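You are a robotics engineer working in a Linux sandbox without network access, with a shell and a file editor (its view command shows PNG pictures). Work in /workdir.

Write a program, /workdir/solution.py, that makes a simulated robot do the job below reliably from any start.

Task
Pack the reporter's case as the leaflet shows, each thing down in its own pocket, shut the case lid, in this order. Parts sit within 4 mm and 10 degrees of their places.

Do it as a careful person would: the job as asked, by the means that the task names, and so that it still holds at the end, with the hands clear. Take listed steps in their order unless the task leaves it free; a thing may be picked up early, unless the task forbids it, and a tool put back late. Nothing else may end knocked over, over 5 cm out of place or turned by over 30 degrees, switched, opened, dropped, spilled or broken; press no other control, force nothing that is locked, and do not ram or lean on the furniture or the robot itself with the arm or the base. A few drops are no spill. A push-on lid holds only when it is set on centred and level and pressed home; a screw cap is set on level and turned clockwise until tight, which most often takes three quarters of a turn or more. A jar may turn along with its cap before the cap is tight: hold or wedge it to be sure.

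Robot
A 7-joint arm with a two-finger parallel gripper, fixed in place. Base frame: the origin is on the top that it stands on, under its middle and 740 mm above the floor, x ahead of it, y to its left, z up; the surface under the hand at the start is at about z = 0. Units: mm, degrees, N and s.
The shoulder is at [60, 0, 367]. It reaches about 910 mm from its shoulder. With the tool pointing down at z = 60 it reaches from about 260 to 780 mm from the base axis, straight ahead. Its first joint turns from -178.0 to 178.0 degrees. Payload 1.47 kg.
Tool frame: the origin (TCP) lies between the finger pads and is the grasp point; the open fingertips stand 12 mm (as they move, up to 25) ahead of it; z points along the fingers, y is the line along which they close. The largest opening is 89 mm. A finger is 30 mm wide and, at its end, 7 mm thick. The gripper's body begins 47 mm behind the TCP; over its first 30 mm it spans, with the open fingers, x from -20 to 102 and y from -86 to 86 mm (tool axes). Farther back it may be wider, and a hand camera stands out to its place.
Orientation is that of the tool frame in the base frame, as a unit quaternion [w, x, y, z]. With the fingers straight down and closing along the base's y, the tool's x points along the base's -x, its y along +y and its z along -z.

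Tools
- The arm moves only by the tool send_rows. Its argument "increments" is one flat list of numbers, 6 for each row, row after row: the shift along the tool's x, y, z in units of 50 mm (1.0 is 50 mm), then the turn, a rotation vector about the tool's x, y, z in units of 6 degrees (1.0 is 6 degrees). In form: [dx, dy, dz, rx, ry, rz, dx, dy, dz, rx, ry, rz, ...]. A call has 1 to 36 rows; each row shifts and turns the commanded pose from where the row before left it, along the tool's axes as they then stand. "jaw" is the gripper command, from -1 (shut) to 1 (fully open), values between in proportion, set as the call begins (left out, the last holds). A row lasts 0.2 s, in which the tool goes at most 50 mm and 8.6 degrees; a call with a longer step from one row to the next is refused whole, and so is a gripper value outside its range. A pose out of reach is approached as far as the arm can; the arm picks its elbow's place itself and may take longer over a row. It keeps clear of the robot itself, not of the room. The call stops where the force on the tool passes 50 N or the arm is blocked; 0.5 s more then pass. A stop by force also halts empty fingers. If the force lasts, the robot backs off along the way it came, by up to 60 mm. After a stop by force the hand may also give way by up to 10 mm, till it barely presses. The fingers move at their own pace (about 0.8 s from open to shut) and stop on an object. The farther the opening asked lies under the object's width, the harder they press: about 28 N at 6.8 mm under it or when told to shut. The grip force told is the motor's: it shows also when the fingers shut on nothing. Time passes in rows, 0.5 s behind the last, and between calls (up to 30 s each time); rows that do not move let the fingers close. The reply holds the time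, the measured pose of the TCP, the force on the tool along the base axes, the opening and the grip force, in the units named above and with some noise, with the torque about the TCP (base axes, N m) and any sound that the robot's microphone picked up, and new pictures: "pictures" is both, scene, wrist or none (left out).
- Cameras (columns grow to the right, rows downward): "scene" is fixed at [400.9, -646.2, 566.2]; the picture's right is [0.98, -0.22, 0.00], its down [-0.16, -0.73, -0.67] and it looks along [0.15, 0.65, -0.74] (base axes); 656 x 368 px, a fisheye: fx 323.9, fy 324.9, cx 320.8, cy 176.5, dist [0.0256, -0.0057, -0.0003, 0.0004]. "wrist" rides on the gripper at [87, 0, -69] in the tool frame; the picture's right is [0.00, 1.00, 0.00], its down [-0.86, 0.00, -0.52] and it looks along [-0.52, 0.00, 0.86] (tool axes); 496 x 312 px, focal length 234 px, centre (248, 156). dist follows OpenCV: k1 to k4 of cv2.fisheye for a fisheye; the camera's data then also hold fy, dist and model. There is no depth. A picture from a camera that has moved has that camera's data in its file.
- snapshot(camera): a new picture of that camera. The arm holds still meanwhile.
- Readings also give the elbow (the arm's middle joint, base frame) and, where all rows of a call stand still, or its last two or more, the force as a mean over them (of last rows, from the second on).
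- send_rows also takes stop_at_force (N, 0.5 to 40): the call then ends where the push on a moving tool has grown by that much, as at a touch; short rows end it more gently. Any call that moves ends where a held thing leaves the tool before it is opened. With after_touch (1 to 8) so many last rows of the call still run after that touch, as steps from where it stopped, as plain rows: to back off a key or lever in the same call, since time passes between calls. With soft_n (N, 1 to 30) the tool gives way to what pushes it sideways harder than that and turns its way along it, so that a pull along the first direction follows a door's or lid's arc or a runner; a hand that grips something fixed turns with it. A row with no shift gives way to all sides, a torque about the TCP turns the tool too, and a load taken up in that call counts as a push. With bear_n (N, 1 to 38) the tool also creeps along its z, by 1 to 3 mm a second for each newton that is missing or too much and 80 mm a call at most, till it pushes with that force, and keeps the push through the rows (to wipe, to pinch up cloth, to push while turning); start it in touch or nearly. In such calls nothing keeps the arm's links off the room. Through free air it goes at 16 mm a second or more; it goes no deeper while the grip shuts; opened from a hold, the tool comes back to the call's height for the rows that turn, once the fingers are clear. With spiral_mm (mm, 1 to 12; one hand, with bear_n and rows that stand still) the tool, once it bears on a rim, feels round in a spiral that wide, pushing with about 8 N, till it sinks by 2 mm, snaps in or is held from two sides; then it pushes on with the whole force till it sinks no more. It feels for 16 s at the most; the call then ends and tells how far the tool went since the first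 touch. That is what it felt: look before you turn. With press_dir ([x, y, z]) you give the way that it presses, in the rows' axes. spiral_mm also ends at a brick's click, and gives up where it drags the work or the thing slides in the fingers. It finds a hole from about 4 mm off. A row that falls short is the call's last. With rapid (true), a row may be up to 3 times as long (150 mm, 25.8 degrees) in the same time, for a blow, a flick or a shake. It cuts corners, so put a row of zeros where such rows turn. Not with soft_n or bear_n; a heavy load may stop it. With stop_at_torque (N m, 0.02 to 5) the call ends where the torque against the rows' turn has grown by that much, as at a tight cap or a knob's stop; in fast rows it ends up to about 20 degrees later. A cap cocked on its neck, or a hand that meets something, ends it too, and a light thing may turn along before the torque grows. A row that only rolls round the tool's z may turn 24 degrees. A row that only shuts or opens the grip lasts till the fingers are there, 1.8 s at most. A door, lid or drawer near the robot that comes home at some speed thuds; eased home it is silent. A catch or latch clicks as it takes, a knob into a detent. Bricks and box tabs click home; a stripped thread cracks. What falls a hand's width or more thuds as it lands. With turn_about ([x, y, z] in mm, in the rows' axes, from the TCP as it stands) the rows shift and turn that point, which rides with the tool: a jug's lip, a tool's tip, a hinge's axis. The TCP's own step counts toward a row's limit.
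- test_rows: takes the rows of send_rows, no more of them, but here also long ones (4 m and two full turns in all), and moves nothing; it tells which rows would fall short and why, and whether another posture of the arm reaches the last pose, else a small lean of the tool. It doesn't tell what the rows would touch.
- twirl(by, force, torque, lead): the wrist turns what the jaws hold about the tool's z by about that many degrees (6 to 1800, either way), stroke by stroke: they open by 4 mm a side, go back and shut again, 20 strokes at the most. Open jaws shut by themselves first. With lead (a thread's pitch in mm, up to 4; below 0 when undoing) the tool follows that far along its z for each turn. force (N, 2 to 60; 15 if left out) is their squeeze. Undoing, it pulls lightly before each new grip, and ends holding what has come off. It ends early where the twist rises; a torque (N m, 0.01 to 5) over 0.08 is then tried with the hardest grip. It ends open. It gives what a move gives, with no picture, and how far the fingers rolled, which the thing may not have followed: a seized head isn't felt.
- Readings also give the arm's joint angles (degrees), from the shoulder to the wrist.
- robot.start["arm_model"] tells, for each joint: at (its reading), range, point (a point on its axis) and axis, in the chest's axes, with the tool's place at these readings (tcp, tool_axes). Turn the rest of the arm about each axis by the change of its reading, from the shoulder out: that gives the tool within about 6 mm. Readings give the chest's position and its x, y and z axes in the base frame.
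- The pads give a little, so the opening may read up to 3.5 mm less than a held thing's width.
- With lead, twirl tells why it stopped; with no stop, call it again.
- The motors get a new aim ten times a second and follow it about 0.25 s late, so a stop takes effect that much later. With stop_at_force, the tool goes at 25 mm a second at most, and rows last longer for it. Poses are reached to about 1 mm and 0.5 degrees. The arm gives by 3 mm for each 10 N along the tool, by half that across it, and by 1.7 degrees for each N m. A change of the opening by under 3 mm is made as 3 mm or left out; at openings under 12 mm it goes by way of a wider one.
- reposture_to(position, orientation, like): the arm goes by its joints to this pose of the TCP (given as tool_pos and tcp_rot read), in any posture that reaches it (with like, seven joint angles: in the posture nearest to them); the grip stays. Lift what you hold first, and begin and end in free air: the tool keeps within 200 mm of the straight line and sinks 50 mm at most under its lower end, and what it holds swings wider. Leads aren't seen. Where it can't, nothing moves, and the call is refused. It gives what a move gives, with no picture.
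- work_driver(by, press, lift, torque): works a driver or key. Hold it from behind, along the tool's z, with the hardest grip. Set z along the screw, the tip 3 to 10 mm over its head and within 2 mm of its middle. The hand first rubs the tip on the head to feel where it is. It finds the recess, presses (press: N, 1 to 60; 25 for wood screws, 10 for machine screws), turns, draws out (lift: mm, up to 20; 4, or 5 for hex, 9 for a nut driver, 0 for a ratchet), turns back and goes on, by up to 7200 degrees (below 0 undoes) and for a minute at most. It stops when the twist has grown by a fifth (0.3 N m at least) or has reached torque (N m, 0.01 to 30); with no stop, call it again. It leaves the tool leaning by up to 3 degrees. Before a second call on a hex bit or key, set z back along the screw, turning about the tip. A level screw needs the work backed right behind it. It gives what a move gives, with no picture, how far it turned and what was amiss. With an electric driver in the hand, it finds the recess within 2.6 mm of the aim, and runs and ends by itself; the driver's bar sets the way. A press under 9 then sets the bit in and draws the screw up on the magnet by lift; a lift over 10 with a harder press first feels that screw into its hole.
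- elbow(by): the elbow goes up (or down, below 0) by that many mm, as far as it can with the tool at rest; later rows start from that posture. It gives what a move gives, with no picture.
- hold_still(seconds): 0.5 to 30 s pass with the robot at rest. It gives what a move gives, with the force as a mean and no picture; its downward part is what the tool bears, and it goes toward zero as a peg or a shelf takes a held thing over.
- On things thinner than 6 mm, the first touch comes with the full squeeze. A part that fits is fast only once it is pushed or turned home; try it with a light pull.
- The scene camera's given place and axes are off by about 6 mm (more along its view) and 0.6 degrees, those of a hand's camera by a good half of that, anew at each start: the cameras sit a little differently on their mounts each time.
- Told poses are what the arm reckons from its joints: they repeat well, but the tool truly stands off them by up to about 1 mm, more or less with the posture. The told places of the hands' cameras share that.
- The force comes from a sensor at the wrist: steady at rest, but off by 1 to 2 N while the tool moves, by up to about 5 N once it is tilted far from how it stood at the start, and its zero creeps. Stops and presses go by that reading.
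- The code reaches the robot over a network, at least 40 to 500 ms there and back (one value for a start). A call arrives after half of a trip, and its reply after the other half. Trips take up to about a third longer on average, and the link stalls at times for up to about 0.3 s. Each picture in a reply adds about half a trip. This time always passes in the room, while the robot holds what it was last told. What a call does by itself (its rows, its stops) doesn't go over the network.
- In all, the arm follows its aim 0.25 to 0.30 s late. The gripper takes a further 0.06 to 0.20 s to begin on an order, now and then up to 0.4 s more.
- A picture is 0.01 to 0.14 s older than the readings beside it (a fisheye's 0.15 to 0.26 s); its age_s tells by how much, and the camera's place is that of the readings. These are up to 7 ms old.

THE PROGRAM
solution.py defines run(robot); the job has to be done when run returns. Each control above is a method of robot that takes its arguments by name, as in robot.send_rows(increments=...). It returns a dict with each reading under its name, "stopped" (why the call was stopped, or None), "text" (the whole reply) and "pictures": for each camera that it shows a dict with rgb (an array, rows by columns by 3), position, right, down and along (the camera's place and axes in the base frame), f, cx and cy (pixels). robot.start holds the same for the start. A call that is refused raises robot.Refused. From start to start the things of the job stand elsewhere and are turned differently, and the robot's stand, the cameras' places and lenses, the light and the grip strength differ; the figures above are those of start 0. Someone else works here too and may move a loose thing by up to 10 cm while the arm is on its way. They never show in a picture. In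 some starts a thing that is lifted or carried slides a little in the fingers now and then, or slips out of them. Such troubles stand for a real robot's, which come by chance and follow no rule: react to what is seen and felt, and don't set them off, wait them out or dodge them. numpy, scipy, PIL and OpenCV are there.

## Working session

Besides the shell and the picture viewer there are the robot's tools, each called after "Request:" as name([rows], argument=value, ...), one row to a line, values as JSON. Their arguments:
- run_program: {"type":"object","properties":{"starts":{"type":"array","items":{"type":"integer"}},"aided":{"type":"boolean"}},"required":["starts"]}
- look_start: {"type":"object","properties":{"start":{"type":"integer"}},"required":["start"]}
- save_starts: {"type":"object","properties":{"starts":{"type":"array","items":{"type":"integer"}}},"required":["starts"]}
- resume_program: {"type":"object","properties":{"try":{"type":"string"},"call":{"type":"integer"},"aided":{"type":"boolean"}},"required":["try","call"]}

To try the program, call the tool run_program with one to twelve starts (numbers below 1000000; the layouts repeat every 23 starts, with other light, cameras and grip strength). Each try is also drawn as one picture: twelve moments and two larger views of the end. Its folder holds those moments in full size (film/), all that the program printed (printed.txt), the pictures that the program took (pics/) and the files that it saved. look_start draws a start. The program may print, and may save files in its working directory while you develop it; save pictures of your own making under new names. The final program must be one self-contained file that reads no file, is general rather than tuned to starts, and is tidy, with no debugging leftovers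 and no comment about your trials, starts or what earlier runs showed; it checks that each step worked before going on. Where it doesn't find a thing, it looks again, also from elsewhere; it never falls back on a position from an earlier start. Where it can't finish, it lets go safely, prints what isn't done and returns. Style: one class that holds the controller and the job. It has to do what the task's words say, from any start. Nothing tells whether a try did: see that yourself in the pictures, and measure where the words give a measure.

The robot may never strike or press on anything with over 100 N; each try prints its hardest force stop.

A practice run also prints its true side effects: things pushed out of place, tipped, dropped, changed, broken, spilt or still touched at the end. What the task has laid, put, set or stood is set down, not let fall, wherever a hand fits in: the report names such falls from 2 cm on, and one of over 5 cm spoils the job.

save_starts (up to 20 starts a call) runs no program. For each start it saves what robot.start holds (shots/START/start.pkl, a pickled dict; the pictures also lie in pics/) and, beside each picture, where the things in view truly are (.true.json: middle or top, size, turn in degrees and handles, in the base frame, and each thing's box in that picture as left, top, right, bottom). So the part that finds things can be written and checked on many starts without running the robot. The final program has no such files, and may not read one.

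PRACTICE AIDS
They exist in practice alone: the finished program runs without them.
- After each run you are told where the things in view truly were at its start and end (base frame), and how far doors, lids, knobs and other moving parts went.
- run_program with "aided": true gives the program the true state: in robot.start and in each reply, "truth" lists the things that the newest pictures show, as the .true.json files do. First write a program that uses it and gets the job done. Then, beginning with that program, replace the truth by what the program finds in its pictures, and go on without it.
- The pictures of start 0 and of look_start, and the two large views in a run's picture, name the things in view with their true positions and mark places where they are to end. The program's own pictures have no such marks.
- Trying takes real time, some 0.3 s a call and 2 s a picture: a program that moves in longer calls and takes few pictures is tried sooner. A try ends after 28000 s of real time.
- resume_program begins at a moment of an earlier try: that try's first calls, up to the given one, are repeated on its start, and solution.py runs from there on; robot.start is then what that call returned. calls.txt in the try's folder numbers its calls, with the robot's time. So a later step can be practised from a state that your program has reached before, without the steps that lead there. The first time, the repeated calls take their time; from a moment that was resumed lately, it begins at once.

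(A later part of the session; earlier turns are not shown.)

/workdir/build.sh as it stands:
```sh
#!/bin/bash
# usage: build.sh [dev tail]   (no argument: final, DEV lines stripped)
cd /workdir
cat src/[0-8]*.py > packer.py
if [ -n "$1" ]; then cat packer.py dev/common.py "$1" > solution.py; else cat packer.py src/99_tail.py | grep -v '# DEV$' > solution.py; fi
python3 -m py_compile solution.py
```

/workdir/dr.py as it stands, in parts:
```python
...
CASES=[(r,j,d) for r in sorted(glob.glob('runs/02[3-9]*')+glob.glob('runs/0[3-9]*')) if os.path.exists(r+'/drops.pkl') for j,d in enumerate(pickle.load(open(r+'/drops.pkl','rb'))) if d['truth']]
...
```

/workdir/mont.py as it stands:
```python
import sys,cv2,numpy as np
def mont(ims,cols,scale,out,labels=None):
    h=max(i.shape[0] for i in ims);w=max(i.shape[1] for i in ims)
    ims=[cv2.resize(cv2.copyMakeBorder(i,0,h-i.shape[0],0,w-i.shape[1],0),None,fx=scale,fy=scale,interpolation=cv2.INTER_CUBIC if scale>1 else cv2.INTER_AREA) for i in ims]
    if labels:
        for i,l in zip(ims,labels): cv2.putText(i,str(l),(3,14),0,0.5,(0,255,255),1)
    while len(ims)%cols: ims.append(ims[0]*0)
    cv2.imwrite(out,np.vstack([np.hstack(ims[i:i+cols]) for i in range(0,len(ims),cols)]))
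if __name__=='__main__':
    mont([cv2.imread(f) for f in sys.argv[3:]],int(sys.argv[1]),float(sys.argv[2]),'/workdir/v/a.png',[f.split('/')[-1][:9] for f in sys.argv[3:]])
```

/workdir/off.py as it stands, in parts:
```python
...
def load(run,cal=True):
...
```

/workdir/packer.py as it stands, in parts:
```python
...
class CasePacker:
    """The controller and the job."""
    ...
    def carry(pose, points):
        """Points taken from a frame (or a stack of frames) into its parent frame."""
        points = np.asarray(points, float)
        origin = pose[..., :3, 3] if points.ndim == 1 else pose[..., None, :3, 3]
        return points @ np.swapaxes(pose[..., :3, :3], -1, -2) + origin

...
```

```bash
cd /workdir && cat src/80_job.py src/99_tail.py dev/common.py dev/full.py
```

```text
    # ------------------------------------------------------------------ keeping track of things

    def register(self, thing):
        """Notes a part as packed if it sits in a pocket of its own kind."""
        for pocket in self.pockets:
            if pocket.kind == thing.kind and not pocket.thing:
                seat = self.seat(pocket)
                turn = min(norm(self.turn_between(twin, thing.pose)) for twin in self.twins(thing.kind, seat))
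                if norm((seat - thing.pose)[:3, 3]) < 3.5 and turn < 9:
                    thing.pocket, pocket.thing = pocket, thing

    def track_case(self, views):
        """Brings the case's pose, and that of what is packed, up to date. Tells whether the views show it there."""
        solids = self.obstacles() + ([self.body(self.held.kind, self.tool @ self.held.grip)] if self.held else [])
        case, _, share, count = self.fit_case(self.case, views, (5, 3, 2, 2), solids)
        self.say(' case', (inv(self.case) @ case)[:2, 3], self.turn_between(self.case, case)[2], share, count)  # DEV
        if share > 0.55:
            self.move_case(case)
        return share > 0.55 or not count

    def move_case(self, case):
        for thing in self.things:
            if thing.pocket:
                thing.pose = case @ inv(self.case) @ thing.pose
        self.case = case

    def refind_case(self):
        """Looks from high up for a case that is no longer where it was."""
        views = self.survey(INSIDE, 3, 400)
        fits = [self.fit_case(case, views, (6, 4, 3, 2, 2)) for case in [self.case, *map(self.spot_case, views)]]
        case, _, share, _ = max(fits, key=lambda fit: fit[3])
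        self.say('refind case', (inv(self.case) @ case)[:2, 3], self.turn_between(self.case, case)[2], share)  # DEV
        if share > 0.45:
            self.move_case(case)

    def search(self, place=None):
        """Looks for the missing parts: round a place if one is given, then everywhere, near and far."""
        rounds = [([(area, 6) for area in SIDES], 250, 1.0),
                  ([(SIDES[1], 7), (INSIDE, 4), (SIDES[0], 7)], 215, 0.9), ([(EVERYWHERE, 16)], 290, 0.75)]
        if place is not None:
            x, y, _ = self.carry(inv(self.board), place)
            rounds.insert(0, ([((x - 140, x + 140, y - 140, y + 140), 5)], 235, 1.0))
        self.set_jaws(0)
        for areas, height, strictness in rounds:
            self.count_setback("searches")
            views = [view for area, count in areas for view in self.survey(area, count, height)]
            if not self.track_case(views):
                self.refind_case()
            elif self.case_views:
                self.case, self.mount, _, _ = self.fit_case(self.case, self.case_views + views, (3, 2, 2),
                                                            self.lid_solids(), unknowns=9)
                self.board = self.case
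            self.case_views = []
            bounds = np.array([area for area, _ in areas])
            self.detect(views, np.where([0, 1, 0, 1], bounds.max(0), bounds.min(0)), strictness)
            self.say('search', len(views), 'missing', list(filter(self.missing, SHAPES)))  # DEV
            if not any(map(self.missing, SHAPES)):
                break

    def refind(self, thing):
        """Forgets a part that doesn't seem to be where it was and looks for it. Tells whether it had moved."""
        self.say('REFIND', thing.kind)  # DEV
        self.things = [other for other in self.things if other is not thing]
        if thing.pocket:
            thing.pocket.thing = None
        self.search(thing.pose[:3, 3])
        self.say(' found', [(self.carry(inv(self.board), t.pose[:3, 3]).round(1).tolist(), round(self.angle(t.pose[:3, 2], UP)), bool(t.pocket)) for t in self.things[-1:] if t.kind == thing.kind])  # DEV
        return all(norm((other.pose - thing.pose)[:3, 3]) > 4 for other in self.things)

    def confirm(self, thing, view):
        """Refines a part's pose by a close view. Tells whether the view shows the part there."""
        solids = self.near(thing.pose[:3, 3], self.scenery(but=thing))
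        pose, freedom = thing.pose, np.eye(6)[[0, 1, 5]]
        if not thing.level:
            pose, freedom = self.fit_part(thing.kind, pose, thing.views + [view], (3, 2, 2), solids), freedom[:2]
        ways = np.outer((0, -5, 5), np.cross(self.tool[:3, 1], UP))
        fits = [self.fit_part(thing.kind, self.shift(*way) @ pose, [view], (5, 3, 2), solids, freedom) for way in ways]
        scores = [self.match(thing.kind, fit, [view], solids, colour=0.5)[0] - 0.015 * norm((fit - pose)[:3, 3])
                  for fit in fits]
        best = fits[np.argmax(scores)]
        self.say(' seen', best[:3, 3] - thing.pose[:3, 3], self.turn_between(thing.pose, best)[2], 'score', np.array(scores))  # DEV
        self.rec('seen', thing.kind, best, view)  # DEV
        if max(scores) > 0.3:
            thing.pose = best
        return max(scores) > 0.3

    def gone(self, thing, view):
        """Whether the view shows a loose part's place well, but not the part."""
        if thing.pocket or norm(thing.pose[:3, 3] - self.eye(view)) > 280:
            return False
        score, shown = self.match(thing.kind, thing.pose, [view], self.scenery(but=thing))
        return shown > 0.8 and score < 0.1

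    # ------------------------------------------------------------------ taking and putting

    def holding(self):
        """Whether the fingers press and stand apart as the part in them should make them."""
        return self.squeeze > 2 and 0.6 * self.held.width < self.opening < self.held.width + 3

    def let_go(self, opening):
        """Opens the jaws and draws the hand back."""
        self.set_jaws(opening)
        self.held = None
        self.glide(self.aim @ self.shift(0, 0, -APPROACH), 10)

    def pull_free(self, unloaded):
        """Lifts the gripped part a little and, if it sticks, wiggles it out. Tells whether it came free."""
        if not self.touch(self.shift(0, 0, 12) @ self.aim, force=9, step=4):
            return True
        for _ in range(24):
            axes, (force, torque) = self.tool[:3, :3], np.split(self.wrench - unloaded, 2)
            pulled = self.nudged(self.aim, [*axes @ ((force + FREEING_PULL * UP) @ axes * ARM_GIVE), *2 * torque])
            self.follow([pulled @ self.shift(x, 0, 0) @ self.turn(z=z) for x, z, _ in ring(0.6, 0, 4)] + [pulled] * 3)
            self.say(' STUCK', self.tool[2, 3], self.wrench - unloaded)  # DEV
            if self.wrench[2] - unloaded[2] > -5:
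                return True
        self.glide(self.tool)
        return False

    def take(self, thing, plan):
        """Looks at a part from close by, grips it and lifts it. Tells whether the hand now holds it."""
        self.say('take', thing.kind, 'cost', plan.cost, 'to', 'pocket' if plan.pocket else self.carry(inv(self.board), plan.target[:3, 3]), 'lean', *[self.angle((q @ plan.hold)[:3, 2], -UP) for q in (plan.source, plan.target)])  # DEV
        hold, back = inv(thing.pose) @ plan.source @ plan.hold, self.shift(0, 0, -APPROACH)
        self.set_jaws(plan.opening)
        if not self.travel(thing.pose @ hold @ back):
            self.say(' NO WAY')  # DEV
            self.barred.append(thing.pose @ hold)
            return False
        view = self.look()
        doubted = [other for other in self.things if other is not thing and self.gone(other, view)]
        found_twice = any(norm((barred - thing.pose @ hold)[:3, 3]) < 40 for barred in self.barred)
        if not self.confirm(thing, view) and not found_twice:
            doubted = [thing]
        goal = thing.pose @ hold
        if not doubted:
            unloaded = self.wrench
            self.glide(goal @ back)
            if self.touch(goal) < 3:
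                self.set_jaws(SOFT_GRIP.get(thing.kind, 0))
                slack = (inv(self.tool) @ goal)[:3, 3] * (1, 0, 1)
                self.held, thing.grip, thing.width = thing, self.shift(*slack) @ inv(plan.hold), plan.width
                self.say(' grip', self.opening, self.wrench[:3])  # DEV
                if self.holding() and self.pull_free(unloaded):
                    self.rise()
                    return True
            self.let_go(plan.opening)
        if not self.refind(doubted[0] if doubted else thing):
            self.barred.append(goal)
        return False

    def check_grip(self, view, stops=()):
        """Measures how the held part sits in the fingers: as it was taken, slid down, or off to one side.

        One view hardly tells the last two apart. After a touch, the heights that can stop the part help.
        """
        kind, pose, closing = self.held.kind, self.tool @ self.held.grip, self.tool[:3, 1]
        across = np.cross(closing, UP) / norm(np.cross(closing, UP))
        down = np.cross(closing, across)
        level = np.array([(*closing, 0, 0, 0), (*across, 0, 0, 0)])
        sliding = np.array([level[0], (*down, 0, 0, 0), (0, 0, 0, *closing)])
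        if self.held.width not in SHAPES[kind][1]:
            sliding = np.eye(6)
        starts = [(0 * down, level * [[1], [0.05]], (3, 2))]
        starts += [(way * down, sliding, (5, 4, 3, 2, 2)) for way in (0, 4, 8)]
        starts += [(way * across, level, (5, 3, 2)) for way in (0, -5, 5)]
        squash = np.diag([1, self.opening / self.held.width if kind in SOFT_GRIP else 1, 1, 1])
        squash, solids = self.tool @ squash @ inv(self.tool), self.near(pose[:3, 3], self.scenery())
        fits = [self.fit_part(kind, squash @ self.shift(*way) @ pose, [view], reaches, solids, freedom)
                for way, freedom, reaches in starts]
        scores = np.array([self.match(kind, fit, [view], solids, colour=0)[0] for fit in fits])
        fits = inv(squash) @ fits
        for i, fit in enumerate(fits):
            way, foot = (fit - pose)[:3, 3], self.foot(kind, fit)
            unfelt = max(0, min([abs(foot - stop) for stop in stops], default=0) - 2)
            scores[i] -= (0.08 * (i > 0) + 0.02 * max(abs(way @ across), way[2]) + 0.04 * min(unfelt, 3)
                          + 0.012 * norm(self.turn_between(fit, pose)))
        best = fits[scores.argmax()] if scores.max() > 0.25 else pose
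        self.say(' in hand', stops, self.tool[:3, :3].T @ (best - pose)[:3, 3], self.held.grip[:3, :3] @ self.turn_between(pose, best), scores)  # DEV
        self.rec('held', kind, best, view)  # DEV
        self.held.grip = inv(self.tool) @ best

    def over(self, target, height):
        """The tool's pose that has the held part over a target pose, with its foot at this height."""
        return self.shift(0, 0, height - self.foot(self.held.kind, target)) @ target @ inv(self.held.grip)

    def held_foot(self):
        return self.foot(self.held.kind, self.tool @ self.held.grip)

    def resight(self, plan, stops=()):
        """Looks at the held part and the case, and moves the target with it. Tells whether both are still there."""
        view, case = self.look(), self.case
        if not self.holding():
            return False
        self.check_grip(view, stops)
        if plan.pocket and not self.track_case([view]):
            self.rise()
            self.refind_case()
            return False
        plan.target = self.case @ inv(case) @ plan.target
        return True

    def bring(self, plan):
        """Carries the held part over its target and looks at both. Tells whether the plan still stands."""
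        if not self.travel(self.over(plan.target, CARRY_HEIGHT)):
            self.say(' NO WAY')  # DEV
            self.barred.append(plan.target @ plan.hold)
            return False
        if not self.resight(plan):
            return False
        x, y, z = (plan.target @ (inv(self.held.grip) - plan.hold))[:3, 3]
        return np.hypot(x, y) < 4 and z > -3 and norm(self.turn_between(inv(self.held.grip), plan.hold)) < 7

    def lower(self, plan):
        """Lowers the held part till it stands, feeling round a pocket's rim. Tells whether it is down."""
        floor, height = self.foot(self.held.kind, plan.target), CARRY_HEIGHT
        for number, (x, y) in enumerate(TAPS):
            target = self.shift(*self.tool[:3, :2] @ (x, y) * (1, 1, 0)) @ plan.target
            self.glide(self.over(target, height), 5)
            self.touch(self.over(target, floor - 9), step=4)
            self.say(' tap', number, 'off', self.case[:3, :3].T @ (self.tool @ self.held.grip - plan.target)[:3, 3], self.wrench[:3], self.opening)  # DEV
            if not self.holding():
                return False
            if self.held_foot() < floor + 2.5 or not plan.pocket:
                return self.held_foot() < floor + 9
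            felt = self.held_foot()
            if not self.resight(plan, stops=(floor, FOAM_TOP - 1.5)):
                return False
            if self.held_foot() < floor + 2.5:
                return True
            if max(felt, self.held_foot()) < FOAM_TOP - 6:
                self.touch(self.shift(0, 0, floor - 5 - self.held_foot()) @ self.aim, force=12, step=2)
                if number or self.held_foot() < floor + 3:
                    return True
            elif felt > FOAM_TOP + 10 and self.held_foot() > FOAM_TOP + 6:
                return False
            height = FOAM_TOP + 6
            self.glide(self.shift(0, 0, height - self.held_foot()) @ self.aim, 5)
        return False

    def deliver(self, plan):
        """Sets the held part down at the plan's target or, failing that, on the board."""
        thing, pocket = self.held, plan.pocket
        for attempt in range(6):
            if not self.holding():
                self.say(' LOST', self.opening)  # DEV
                self.held, thing.pose = None, self.shift(*(thing.pose + self.tool)[:3, 3] / 2)
                self.rise()
                self.refind(thing)
                return
            thing.pose = self.tool @ thing.grip
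            if attempt:
                plan = pocket and attempt < 3 and self.plan_to_pocket(thing, pocket) or self.plan_to_board(thing) or plan
            if self.bring(plan):
                if self.lower(plan):
                    break
                pocket = None
                self.rise()
        else:
            self.touch(self.shift(0, 0, -self.held_foot() - 5) @ self.aim)
        thing.pose = self.levelled(thing.kind, self.tool @ thing.grip)
        thing.pose[2, 3], thing.level, thing.views = plan.target[2, 3], True, []
        self.let_go(thing.width + RELEASE)
        if self.confirm(thing, self.look()):
            self.register(thing)
            if thing.pocket or not plan.pocket:
                return
        self.refind(thing)

    # ------------------------------------------------------------------ the job

    def next_move(self, pocket):
        """The part to move next, and how, to get this pocket filled: straight in, to a better place, or out of the way."""
        loose = [thing for thing in self.things if not thing.pocket]
        wanted = [thing for thing in loose if thing.kind == pocket.kind]
        beside = [thing for thing in loose if thing.kind != pocket.kind and any(
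            self.distance(self.body(other.kind, other.pose), self.part_balls(thing.kind, thing.pose)[:, :3]).min() < 45
            for other in wanted)]
        for things, planner in ((wanted, lambda thing: self.plan_to_pocket(thing, pocket)), (wanted, self.plan_to_board),
                                (beside, lambda thing: self.plan_to_board(thing, away=100))):
            options = [(thing, plan) for thing, plan in zip(things, map(planner, things)) if plan]
            if options:
                return min(options, key=lambda option: option[1].cost)
        return None, None

    def fill(self, pocket):
        """Brings a part of the right kind into the pocket."""
        for _ in range(8):
            if pocket.thing:
                return
            thing, plan = self.next_move(pocket)
            if plan is None:
                self.say('NO PLAN', pocket.kind)  # DEV
                return
            if self.take(thing, plan):
                self.deliver(plan)

    def inspect(self):
        """Looks over the packed case, and looks again for any part that isn't seen in its pocket."""
        self.set_jaws(0)
        views = self.survey(INSIDE, 4, 240)
        for thing in [pocket.thing for pocket in self.pockets if pocket.thing]:
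            fit = self.measure(thing.kind, thing.pose, views, self.scenery(but=thing))
            self.say('inspect', thing.kind, self.case[:3, :3].T @ (fit.pose - self.seat(thing.pocket))[:3, 3], fit.level, fit.score)  # DEV
            if fit.score < 0.25 or norm((fit.pose - self.seat(thing.pocket))[:3, 3]) > 3.5:
                self.refind(thing)

    def pack(self):
        """Fills the pockets step by step. Tells whether all parts are seen to be in."""
        self.search()
        for _ in range(3):
            for step in self.steps:
                for pocket in step:
                    self.fill(pocket)
                if any(self.missing(pocket.kind) for pocket in step):
                    self.search()
                for pocket in step:
                    self.fill(pocket)
            self.inspect()
            if all(pocket.thing for pocket in self.pockets):
                return True
        return False

    def lid_way(self, side, roll):
        """Tool poses for the shut fingers: down behind the lid, then round with it till it is nearly shut."""
        tips = [self.carry(self.lid_pose(angle), (np.interp(angle, (15, 55), (182, 168)),
                                                  np.interp(angle, (15, 55), (0, side)), LID_PARTS[0][1][2]))
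                for angle in np.arange(LID_OPEN + 6, 9, -1.5)]
        hand = self.turn(z=self.turn_between(np.eye(4), self.case)[2] + roll) @ self.turn(x=180)
        return np.array([self.shift(*tip + self.tip(0) * UP - 7 * self.case[:3, 0]) @ hand
                         for tip in [tips[0] + 90 * UP] + tips])

    def shut_lid(self):
        """Swings the lid over and presses it till its catch takes. Tells whether it then lies flat."""
        self.set_jaws(0)
        for side, roll in product((-90, -125, 90), (90, -90)):
            way = self.lid_way(side, roll)
            if self.postures(way).usable.all() and self.travel(way[0]):
                if self.touch(way[1]) < 3:
                    break
                self.glide(way[0])
        else:
            return False
        self.follow(way[2:38], stop_at_force=30)
        self.follow(self.line(self.aim, way[38], 5) + list(way[39:]), stop_at_force=30)
        self.lid_angle = 0
        flat = self.aim.copy()
        flat[2, 3] = SHUT_LID_TOP + self.tip(0)
        for force in (14, 22, 32, 40):
            self.touch(self.shift(0, 0, -16) @ flat, force, step=2)
            self.glide(self.shift(0, 0, 20) @ flat, 5)
            gap = self.touch(self.shift(0, 0, -8) @ flat, force=2, step=1.5) - 8
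            self.say('lid', force, 'gap', gap)  # DEV
            if abs(gap) < 2.5:
                break
        return abs(gap) < 2.5

    def do_job(self):
        undone = "the case was not found"
        try:
            if self.find_case():
                undone = "the lid is not shut"
                if self.pack() and self.shut_lid():
                    undone = None
                self.glide(self.shift(0, 0, max(0, 260 - self.aim[2, 3])) @ self.aim)
        except (self.robot.Refused, RuntimeError) as reason:
            print("Giving up:", reason)
            self.aim = self.tool.copy()
            if self.held:
                self.touch(self.shift(0, 0, -self.held_foot() - 5) @ self.aim)
                self.let_go(self.held.width + RELEASE)
        empty = ", ".join(pocket.kind for pocket in self.pockets if not pocket.thing)
        print(f"Not done: {undone}; not packed: {empty or 'nothing'}." if undone else "The case is packed and shut.")


def run(robot):
    CasePacker(robot).do_job()

import pickle, time as _time, traceback
class Spy:
    """Dev wrapper: logs every call and reply."""
    def __init__(s, robot):
        s._r = robot; s.start = robot.start; s.Refused = robot.Refused; s.log = [('start', {}, robot.start)]; s.truth = robot.start.get('truth'); s.t = 0; s.cap = 900
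    def __getattr__(s, name):
        f = getattr(s._r, name)
        def g(**kw):
            if len(s.log) > s.cap: raise KeyError('call cap')
            r = f(**kw); s.log.append((name, kw, r))
            if r.get('truth'): s.truth = r['truth']
            s.t = r.get('time', s.t)
            if r.get('stopped'): print('  #%d STOP' % (len(s.log) - 1), name, r['stopped'][8:].replace('the force on the tool changed by as much as was asked','touch')[:70].split(';')[0], r.get('contact_force'))
            for l in r['text'].split('\n'):
                if 'sound' in l or 'heard' in l or 'leant' in l: print('  #%d' % (len(s.log) - 1), l)
            return r
        return g
    def save(s):
        pickle.dump(s.log, open('log.pkl', 'wb'))
NAME={'field recorder':'recorder','interview microphone':'microphone','teal battery pack':'battery','green spare cell':'cell','barrel adaptor':'adaptor','red card wallet':'red wallet','blue card wallet':'blue wallet','white card wallet':'white wallet','gaffer tape roll':'tape','purple earphone pod':'pod','yellow wind muff':'muff','news cube':'cube'}
def run(robot):
    import io, contextlib, re, copy
    robot = Spy(robot); p = CasePacker(robot); t0 = _time.time(); p.dbg = {}; out = io.StringIO(); states = {}
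    nm = p.next_move
    def next_move(pocket):
        states[len(robot.log) - 1] = (p.case, p.board, p.mount, [(t.kind, t.pose, t.level, p.pockets.index(t.pocket) if 0 else [i for i, q in enumerate(p.pockets) if q is t.pocket]) for t in p.things], list(p.barred))
        return nm(pocket)
    p.next_move = next_move
    try:
        with contextlib.redirect_stdout(out):
            p.do_job()
    except Exception:
        out.write(traceback.format_exc())
    finally:
        robot.save(); pickle.dump((p.board, p.mount), open('cal2.pkl', 'wb')); pickle.dump(p.dbg.get('rec'), open('rec.pkl', 'wb')); pickle.dump(states, open('states.pkl', 'wb'))
        text = out.getvalue(); open('say.txt', 'w').write(text); L = text.strip().split('\n')
        print('; '.join(l[:44] for l in L[:-2] if re.search('REFIND|LOST|leant|Giving|NO |REFUSED|refind|tap [39]|passed|blocked', l))[:900]); print('\n'.join(L[-2:]))
        print('END t=%.0f calls=%d real=%.0f takes=%d retaps=%d' % (robot.t, len(robot.log), _time.time() - t0, text.count('] take '), len(re.findall('tap [1-9]', text))))
```

```bash
cd /workdir && ./build.sh && grep -c DEV solution.py; wc -l solution.py
```

```text
0
1705 solution.py
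```

Request:
run_program(starts=[32,36,38])

```text
start 32: the program ran to its end; ended at 902 s after 377 calls; force stops 0; side effects: none; picture: runs/024_start32/film.png
truly, at the start (base frame, mm): field recorder middle [779.0, 0.0, 25.0], turned -110.0 degrees; interview microphone middle [636.0, -100.0, 26.0], turned 135.0 degrees; teal battery pack middle [693.0, -49.0, 25.0], turned 135.0 degrees; green spare cell middle [574.0, -198.0, 25.0], turned -10.0 degrees; green spare cell middle [663.0, 46.0, 35.0], turned 143.0 degrees; green spare cell middle [624.0, -232.0, 35.0], turned 140.0 degrees; barrel adaptor middle [283.0, 224.0, 36.0], turned -91.0 degrees; barrel adaptor middle [374.0, 453.0, 36.0], turned -48.0 degrees; barrel adaptor middle [303.0, 346.0, 36.0], turned 38.0 degrees; red card wallet middle [191.0, 407.0, 31.0], turned -158.0 degrees; blue card wallet middle [95.0, 368.0, 6.0], turned -133.0 degrees; white card wallet middle [280.0, 504.0, 31.0], turned -169.0 degrees; gaffer tape roll middle [449.0, 402.0, 20.0], turned 139.0 degrees; purple earphone pod middle [257.0, 434.0, 23.0], turned 75.0 degrees; yellow wind muff middle [358.0, 393.0, 33.0], turned -156.0 degrees; news cube middle [336.0, 526.0, 23.0], turned -51.0 degrees
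truly, at the end (base frame, mm): case lid middle [479.0, 147.0, 74.0], turned to -0.0 degrees (shut 0.0, open 105.0); orange reporter case middle [490.0, 158.0, 30.0], turned 135.0 degrees; grey parts board middle [474.0, 142.0, 14.0], turned 135.0 degrees
truly, parts that move: case lid turns from 0 (shut) to 105 (open) degrees: -0 at the start, -0 to -0 on the way, -0 at the end
The case is packed and shut.

start 36: the program ran to its end; ended at 714 s after 369 calls; force stops 0; side effects: none; picture: runs/024_start36/film.png
truly, at the start (base frame, mm): field recorder middle [746.0, 21.0, 25.0], turned 174.0 degrees; interview microphone middle [671.0, -135.0, 26.0], turned 135.0 degrees; teal battery pack middle [727.0, -106.0, 25.0], turned -67.0 degrees; green spare cell middle [690.0, -35.0, 35.0], turned 177.0 degrees; green spare cell middle [644.0, -243.0, 35.0], turned -174.0 degrees; green spare cell middle [557.0, -184.0, 25.0], turned -117.0 degrees; green spare cell middle [557.0, -109.0, 35.0], turned -145.0 degrees; barrel adaptor middle [299.0, 193.0, 36.0], turned -91.0 degrees; barrel adaptor middle [226.0, 219.0, 40.0], turned 135.0 degrees; barrel adaptor middle [332.0, 320.0, 36.0], turned 55.0 degrees; red card wallet middle [372.0, 380.0, 31.0], turned -92.0 degrees; blue card wallet middle [225.0, 269.0, 36.0], turned -47.0 degrees; white card wallet middle [276.0, 400.0, 31.0], turned -93.0 degrees; gaffer tape roll middle [361.0, 268.0, 23.0], turned -114.0 degrees; purple earphone pod middle [226.0, 372.0, 23.0], turned -151.0 degrees; yellow wind muff middle [457.0, 344.0, 33.0], turned 98.0 degrees
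truly, at the end (base frame, mm): case lid middle [515.0, 111.0, 74.0], turned to -0.0 degrees (shut 0.0, open 105.0); orange reporter case middle [525.0, 122.0, 30.0], turned 135.0 degrees; grey parts board middle [509.0, 106.0, 14.0], turned 135.0 degrees
truly, parts that move: case lid turns from 0 (shut) to 105 (open) degrees: 105 at the start, -0 to 105 on the way, -0 at the end
The case is packed and shut.

start 38: the program ran to its end; ended at 760 s after 398 calls; force stops 0; side effects: none; picture: runs/024_start38/film.png
truly, at the start (base frame, mm): field recorder middle [809.0, 2.0, 25.0], turned -12.0 degrees; interview microphone middle [636.0, -100.0, 26.0], turned 135.0 degrees; teal battery pack middle [692.0, -84.0, 25.0], turned 130.0 degrees; green spare cell middle [585.0, -102.0, 35.0], turned -95.0 degrees; green spare cell middle [645.0, 60.0, 35.0], turned 140.0 degrees; green spare cell middle [501.0, -152.0, 7.0], turned -45.0 degrees; barrel adaptor middle [226.0, 219.0, 40.0], turned 135.0 degrees; barrel adaptor middle [225.0, 376.0, 36.0], turned -131.0 degrees; barrel adaptor middle [414.0, 357.0, 36.0], turned -116.0 degrees; red card wallet middle [245.0, 255.0, 31.0], turned -138.0 degrees; blue card wallet middle [220.0, 434.0, 31.0], turned 163.0 degrees; white card wallet middle [382.0, 384.0, 31.0], turned -59.0 degrees; gaffer tape roll middle [334.0, 301.0, 23.0], turned 13.0 degrees; purple earphone pod middle [272.0, 393.0, 23.0], turned 135.0 degrees; yellow wind muff middle [318.0, 427.0, 33.0], turned 138.0 degrees; news cube middle [264.0, 488.0, 27.0], turned 175.0 degrees
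truly, at the end (base frame, mm): case lid middle [479.0, 147.0, 74.0], turned to -0.0 degrees (shut 0.0, open 105.0); orange reporter case middle [490.0, 158.0, 30.0], turned 135.0 degrees; grey parts board middle [474.0, 142.0, 14.0], turned 135.0 degrees
truly, parts that move: case lid turns from 0 (shut) to 105 (open) degrees: 105 at the start, -0 to 105 on the way, -0 at the end
The case is packed and shut.
```

View /workdir/runs/024_start36/film.png

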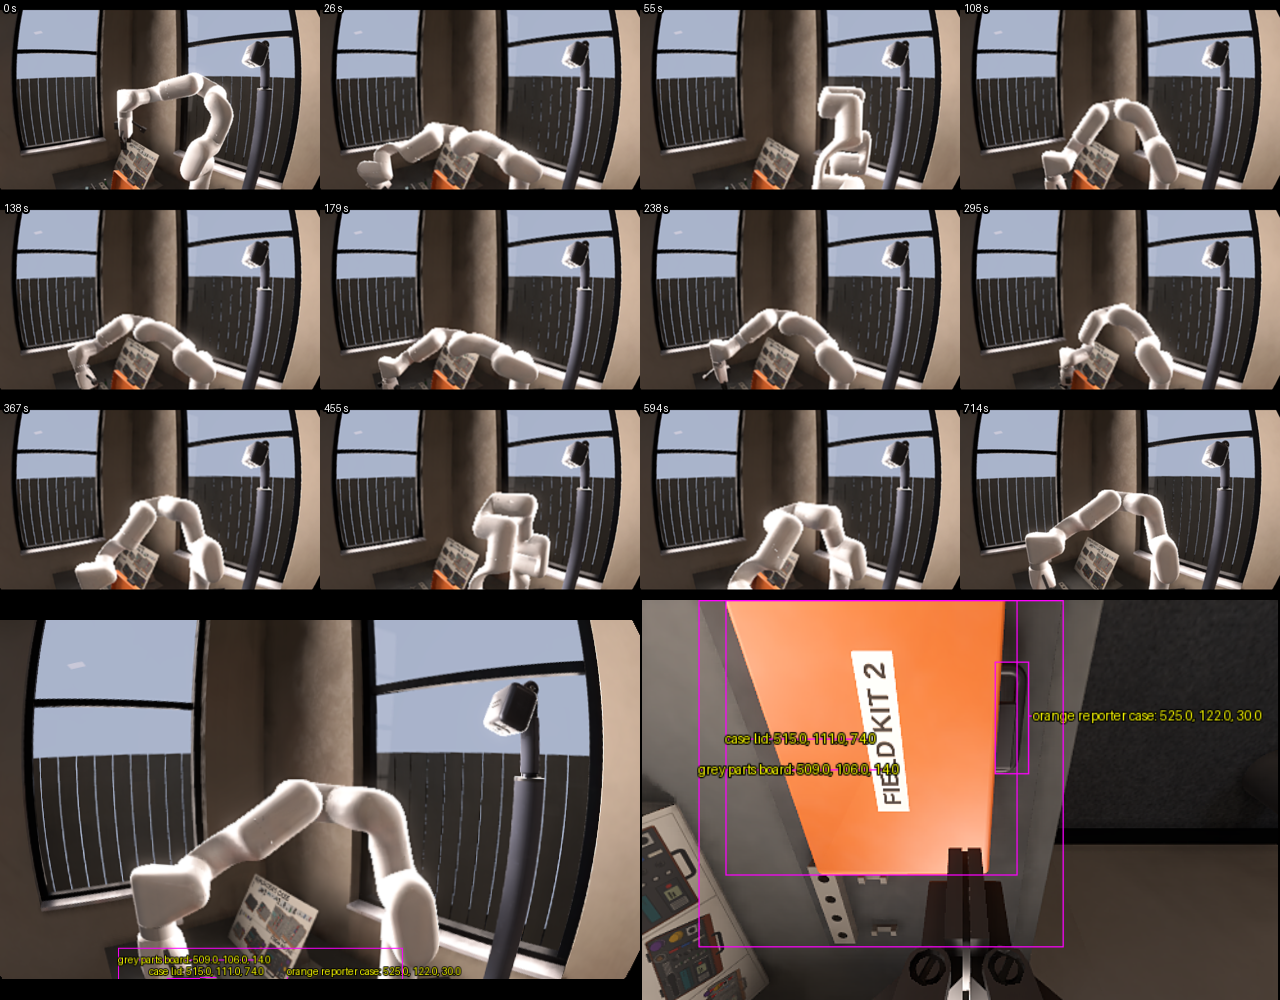

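```bash
cd /workdir && cp solution.py fallback_024.py; ls runs/024_start36 runs/024_start36/pics | tail -30; tail -25 runs/024_start36/calls.txt | cut -c1-150; cat dr.py; cat off.py; cat dev/coll2.py
```

```text
340_wrist.json
340_wrist.png
345_wrist.json
345_wrist.png
348_wrist.json
348_wrist.png
356_wrist.json
356_wrist.png
361_wrist.json
361_wrist.png
364_wrist.json
364_wrist.png
371_wrist.json
371_wrist.png
377_wrist.json
377_wrist.png
381_wrist.json
381_wrist.png
390_wrist.json
390_wrist.png
396_wrist.json
396_wrist.png
399_wrist.json
399_wrist.png
401_wrist.json
401_wrist.png
403_wrist.json
403_wrist.png
405_wrist.json
405_wrist.png
345 651.2 s reposture_to
346 652.1 s send_rows
347 653.3 s send_rows
348 656.9 s send_rows
349 658.0 s send_rows
350 659.7 s send_rows
351 660.6 s send_rows
352 662.1 s send_rows
353 664.2 s reposture_to
354 665.1 s send_rows
355 668.4 s reposture_to
356 669.3 s send_rows
357 671.7 s reposture_to
358 672.6 s send_rows
359 674.5 s reposture_to
360 675.4 s send_rows
361 678.9 s send_rows
362 681.4 s reposture_to
363 685.7 s send_rows
364 693.6 s send_rows
365 701.4 s send_rows
366 706.9 s send_rows
367 708.3 s send_rows
368 712.0 s send_rows
369 714.3 s send_rows
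from off import *
import functools
CASES=[(r,j,d) for r in sorted(glob.glob('runs/02[3-9]*')+glob.glob('runs/0[3-9]*')) if os.path.exists(r+'/drops.pkl') for j,d in enumerate(pickle.load(open(r+'/drops.pkl','rb'))) if d['truth']]
@functools.lru_cache(1)
def LOG(r): return pickle.load(open(r+'/log.pkl','rb'))
def case(n):
    r,j,d=CASES[n];L=LOG(r);p=CasePacker(Record(start=L[0][2]));p.board,p.mount=pickle.load(open(r+'/cal2.pkl','rb'));p.case=d['case'];p.dbg={};p.say=lambda *a:0
    def view(i):
        p.note(L[i][2]);v=p.make_view(L[i][2]['pictures']['wrist']);v.rgb=L[i][2]['pictures']['wrist']['rgb'];v.i=i;v.truth=L[i][2].get('truth');return v
    far,near=[view(i) for i in d['far']],[view(i) for i in d['near']]
    for k,po,pk in d['things']:
        t=Record(kind=k,pose=po,level=True,pocket=p.pockets[pk[0]] if pk else None,views=[]);p.things.append(t)
        if pk: t.pocket.thing=t
    return p,d,far,near
def cut(p,v,c,mm,S=250):
    u=p.project(v,np.array(c,float));h=mm*v.focal/norm(p.eye(v)-c);k=2*h/S
    return cv2.warpAffine(v.rgb[:,:,::-1],np.array([[k,0,u[0]-h],[0,k,u[1]-h]]),(S,S),flags=cv2.INTER_CUBIC|cv2.WARP_INVERSE_MAP)
if __name__=='__main__':
    ims=[]
    for n,(r,j,d) in enumerate(CASES):
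        t=d['truth']
        if t['tilt']==0 and t['centre'][2]<56: continue
        p,d,far,near=case(n);c=np.array(t['centre'])
        V=[v for v in near+far if p.in_sight(v,c[None],[])[0]]
        if not V: print(n,'unseen');continue
        im=cut(p,V[0],c,20+0.7*max(t['size']),220);cv2.putText(im,'%d %s z%d t%d'%(n,d['kind'][:5],c[2],t['tilt']),(2,12),0,.45,(0,255,255));ims.append(im)
    mont(ims,7,1,'v/a.png');print(len(CASES),len(ims))
"""offline helpers"""
import pickle,glob,os,time
os.system('cd /workdir; cat src/[0-8]*.py > packer.py')
from packer import *
from mont import mont
np.set_printoptions(suppress=True,linewidth=200)
def load(run,cal=True):
    log=pickle.load(open(run+'/log.pkl','rb'))
    p=CasePacker(Record(start=log[0][2]));views=[];truth={}
    for i,(n,kw,r) in enumerate(log):
        if 'tool_pos' in r: p.note(r)
        for t in r.get('truth') or []: truth[(t['name'],tuple(t['centre']))]=t
        if 'wrist' in (r.get('pictures') or {}):
            v=p.make_view(r['pictures']['wrist']);v.rgb=r['pictures']['wrist']['rgb'];v.i=i;v.truth=r.get('truth');views.append(v)
    if cal:
        if os.path.exists(run+'/cal2.pkl'): p.case,p.mount=pickle.load(open(run+'/cal2.pkl','rb'));p.board=p.case
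        else:
            p.case=p.fit_case(p.spot_case(views[0]),views[:1],(4,3,2,2))[0];p.calibrate(views[:4]);pickle.dump((p.case,p.mount),open(run+'/cal2.pkl','wb'))
    p.log=log
    return p,views,list(truth.values())
def wire(p,v,solids,s=2,im=None,col=(0,255,255)):
    if im is None: im=cv2.resize(v.rgb[:,:,::-1],None,fx=s,fy=s,interpolation=cv2.INTER_CUBIC)
    for so in solids:
        if so.round:
            a=np.linspace(0,2*np.pi,25);L=[np.c_[np.cos(a),np.sin(a),a*0+z] for z in (-1,1)]
        else:
            q=np.array([(-1,-1),(-1,1),(1,1),(1,-1),(-1,-1)]);L=[np.c_[q,np.full(5,z)] for z in (-1,1)]+[np.array([(*c,-1),(*c,1)]) for c in q[:4]]
        for l in L:
            P=p.carry(so.pose,l*so.half)
            if (p.carry(inv(v.told),P)[:,2]<20).any(): continue
            u=(p.project(v,P)+.5)*s-.5
            cv2.polylines(im,[np.round(u*16).astype(np.int32)],False,col,1,cv2.LINE_AA,4)
    return im
SURVEYS=sorted(glob.glob('/workdir/runs/00[67]_start*'),key=lambda r:int(r.split('start')[1]))
NAME={'field recorder':'recorder','interview microphone':'microphone','teal battery pack':'battery','green spare cell':'cell','barrel adaptor':'adaptor','red card wallet':'red wallet','blue card wallet':'blue wallet','white card wallet':'white wallet','gaffer tape roll':'tape','purple earphone pod':'pod','yellow wind muff':'muff','news cube':'cube'}
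NAME={'field recorder':'recorder','interview microphone':'microphone','teal battery pack':'battery','green spare cell':'cell','barrel adaptor':'adaptor','red card wallet':'red wallet','blue card wallet':'blue wallet','white card wallet':'white wallet','gaffer tape roll':'tape','purple earphone pod':'pod','yellow wind muff':'muff','news cube':'cube'}
def run(robot):
    import io, contextlib
    robot = Spy(robot); p = CasePacker(robot); t0 = _time.time(); p.dbg = {}; out = io.StringIO(); D = []
    rng = np.random.default_rng(int(robot.start['pictures']['wrist']['rgb'].astype(int).sum()) % 99991)
    extra = []; fx = p.fixtures; ob = p.obstacles
    p.obstacles = lambda but=None: ob(but) + extra
    p.refind = lambda thing: p.things.__setitem__(slice(None), [t for t in p.things if t is not thing]) or True
    def area(c, r):
        x, y, _ = p.carry(inv(p.board), c); return (x - r, x + r, y - r, y + r)
    def job():
        p.find_case(); p.search()
        for pocket in p.pockets:
            opts = [(t, p.plan_to_pocket(t, pocket)) for t in p.things if t.kind == pocket.kind and not t.pocket]
            opts = [o for o in opts if o[1]]
            if not opts: continue
            thing, plan = min(opts, key=lambda o: o[1].cost)
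            if not p.take(thing, plan): continue
            st = p.route(p.over(plan.target, CARRY_HEIGHT))
            if rng.random() > 0.72 or not st:
                p.deliver(plan); continue
            for s in st[:-1]: p.swing(*s)
            u = rng.uniform(0.0, 1.12); end = st[-1][1]
            j = p.joints + (end - p.joints) * min(u, 1); j2 = p.joints + (end - p.joints) * min(u + .3, 1)
            p.swing(p.links(j)[0] if u < 1 else st[-1][0], j)
            before = [t['centre'] for _, _, r in robot.log for t in r.get('truth') or []]
            p.follow(p.line(p.aim, p.links(j2)[0], 35) if u < 1 else [p.aim], jaw=float(2 * (p.held.width + 8) / 89 - 1)); p.set_jaws(0)
            place = p.tool[:3, 3].copy(); p.held = None; p.rise(); p.refind(thing); p.pause(8); n = len(robot.log)
            far = [v.i for v in p.survey(area(place, 140), 5, 235)]
            T = [t for _, _, r in robot.log[n + 1:] for t in r.get('truth') or [] if NAME.get(t['name']) == thing.kind and min(norm(np.subtract(before, t['centre']), axis=1)) > 3]
            near = []
            if T:
                c = np.array(T[-1]['centre']); near = [v.i for v in p.survey(area(c + rng.normal(0, 5, 3), 40), 4, 150 + c[2])]
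                extra.append(p.solid(p.shift(*c) @ p.turn(z=T[-1]['yaw']), (max(T[-1]['size']),) + (min(52, max(T[-1]['size'])), np.ptp(T[-1]['foot_top_z']))))
            D.append(dict(kind=thing.kind, place=place, far=far, near=near, truth=T[-1] if T else None, case=p.case, things=[(t.kind, t.pose, [i for i, q in enumerate(p.pockets) if q is t.pocket]) for t in p.things]))
    mv = p.make_view
    def make_view(pic):
        v = mv(pic); v.i = len(robot.log) - 1; return v
    p.make_view = make_view
    try:
        with contextlib.redirect_stdout(out): job()
    except Exception:
        print(traceback.format_exc()[-400:])
    robot.save(); pickle.dump((p.board, p.mount), open('cal2.pkl', 'wb')); pickle.dump(D, open('drops.pkl', 'wb')); open('say.txt', 'w').write(out.getvalue())
    print([(d['kind'][:4], len(d['far']), len(d['near']), d['truth'] and (int(d['truth']['centre'][2]), d['truth']['tilt'])) for d in D], 'real', round(_time.time() - t0), 'leant' in out.getvalue())
```

```bash
cd /workdir && export OMP_NUM_THREADS=1 && cat > t_d0.py <<'E'
from dr import *
for n,(r,j,d) in enumerate(CASES):
    t=d['truth'];b=pickle.load(open(r+'/cal2.pkl','rb'))[0];c=CasePacker.carry(inv(b),t['centre'])
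    print(n,d['kind'][:7],'d%d'%norm((t['centre']-d['place'])[:2]),c.round().astype(int).tolist(),'t%d'%t['tilt'],len(d['far']),len(d['near']),end=' | ' if n%3<2 else '\n')
E
python3 t_d0.py; python3 dr.py
```

```text
0 recorde d70 [136, -250, 25] t0 5 0 | 1 cell d14 [-28, 3, 55] t90 5 4 | 2 cell d38 [78, -41, 51] t64 5 4
3 adaptor d11 [54, 114, 52] t60 5 4 | 4 adaptor d1 [30, 34, 44] t0 5 4 | 5 adaptor d65 [55, 117, 51] t64 5 4
6 red wal d4 [-9, 74, 45] t0 5 4 | 7 tape d110 [81, 265, 23] t0 5 0 | 8 battery d53 [24, -197, 46] t27 5 4
9 microph d83 [-51, -211, 45] t79 5 4 | 10 cell d131 [40, -277, 17] t90 5 0 | 11 cell d129 [65, -218, 17] t90 5 0
12 cell d110 [-19, -134, 55] t90 5 4 | 13 adaptor d69 [34, 246, 36] t0 5 4 | 14 adaptor d102 [52, 166, 36] t0 5 4
15 blue wa d18 [26, 113, 54] t90 5 4 | 16 red wal d12 [-9, 86, 69] t0 5 4 | 17 pod d1 [-57, 124, 55] t19 5 4
18 battery d93 [78, -253, 22] t90 5 0 | 19 microph d0 [-55, -52, 45] t5 5 4 | 20 cell d93 [4, -250, 35] t0 5 4
21 cell d101 [-79, -300, 35] t0 5 4 | 22 adaptor d57 [73, 116, 52] t62 5 4 | 23 adaptor d54 [-36, 260, 35] t90 5 4
24 adaptor d95 [-78, 177, 20] t90 5 0 | 25 white w d6 [68, 73, 59] t32 5 4 | 26 blue wa d66 [72, 253, 31] t0 5 0
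27 muff d1 [2, 124, 47] t0 5 4 | 28 pod d1 [-56, 125, 50] t0 5 4 | 29 tape d48 [-12, 87, 61] t0 5 4
30 battery d50 [21, -244, 25] t0 5 0 | 31 microph d59 [-59, -128, 57] t79 5 4 | 32 cell d38 [-14, -41, 55] t68 5 4
33 cell d3 [15, -2, 43] t0 5 4 | 34 cell d87 [60, -124, 71] t90 5 4 | 35 adaptor d67 [16, 153, 76] t0 5 4
36 blue wa d12 [28, 74, 61] t19 5 4 | 37 tape d1 [-56, 68, 50] t0 5 4 | 38 battery d2 [-2, -84, 49] t0 5 4
39 cell d83 [46, -174, 35] t0 5 4 | 40 cell d47 [21, -70, 73] t0 5 4 | 41 adaptor d1 [68, 36, 44] t0 5 4
42 white w d25 [60, 119, 52] t66 5 4 | 43 red wal d151 [-90, 294, 33] t93 5 4 | 44 cube d76 [74, 265, 27] t0 5 0
45 muff d93 [124, 225, 29] t90 5 0 | 46 pod d84 [107, 179, 30] t90 5 0 | 47 tape d3 [-58, 68, 50] t0 5 4
48 microph d66 [20, -187, 50] t39 5 4 | 49 recorde d58 [129, -167, 35] t30 5 4 | 50 cell d1 [17, -3, 43] t0 5 4
51 cell d48 [67, -107, 59] t0 5 4 | 52 adaptor d44 [16, 81, 74] t0 5 4 | 53 adaptor d22 [78, 56, 74] t0 5 4
54 red wal d33 [-62, 58, 52] t60 5 4 | 55 pod d40 [-20, 180, 23] t0 5 0 | 56 35
```

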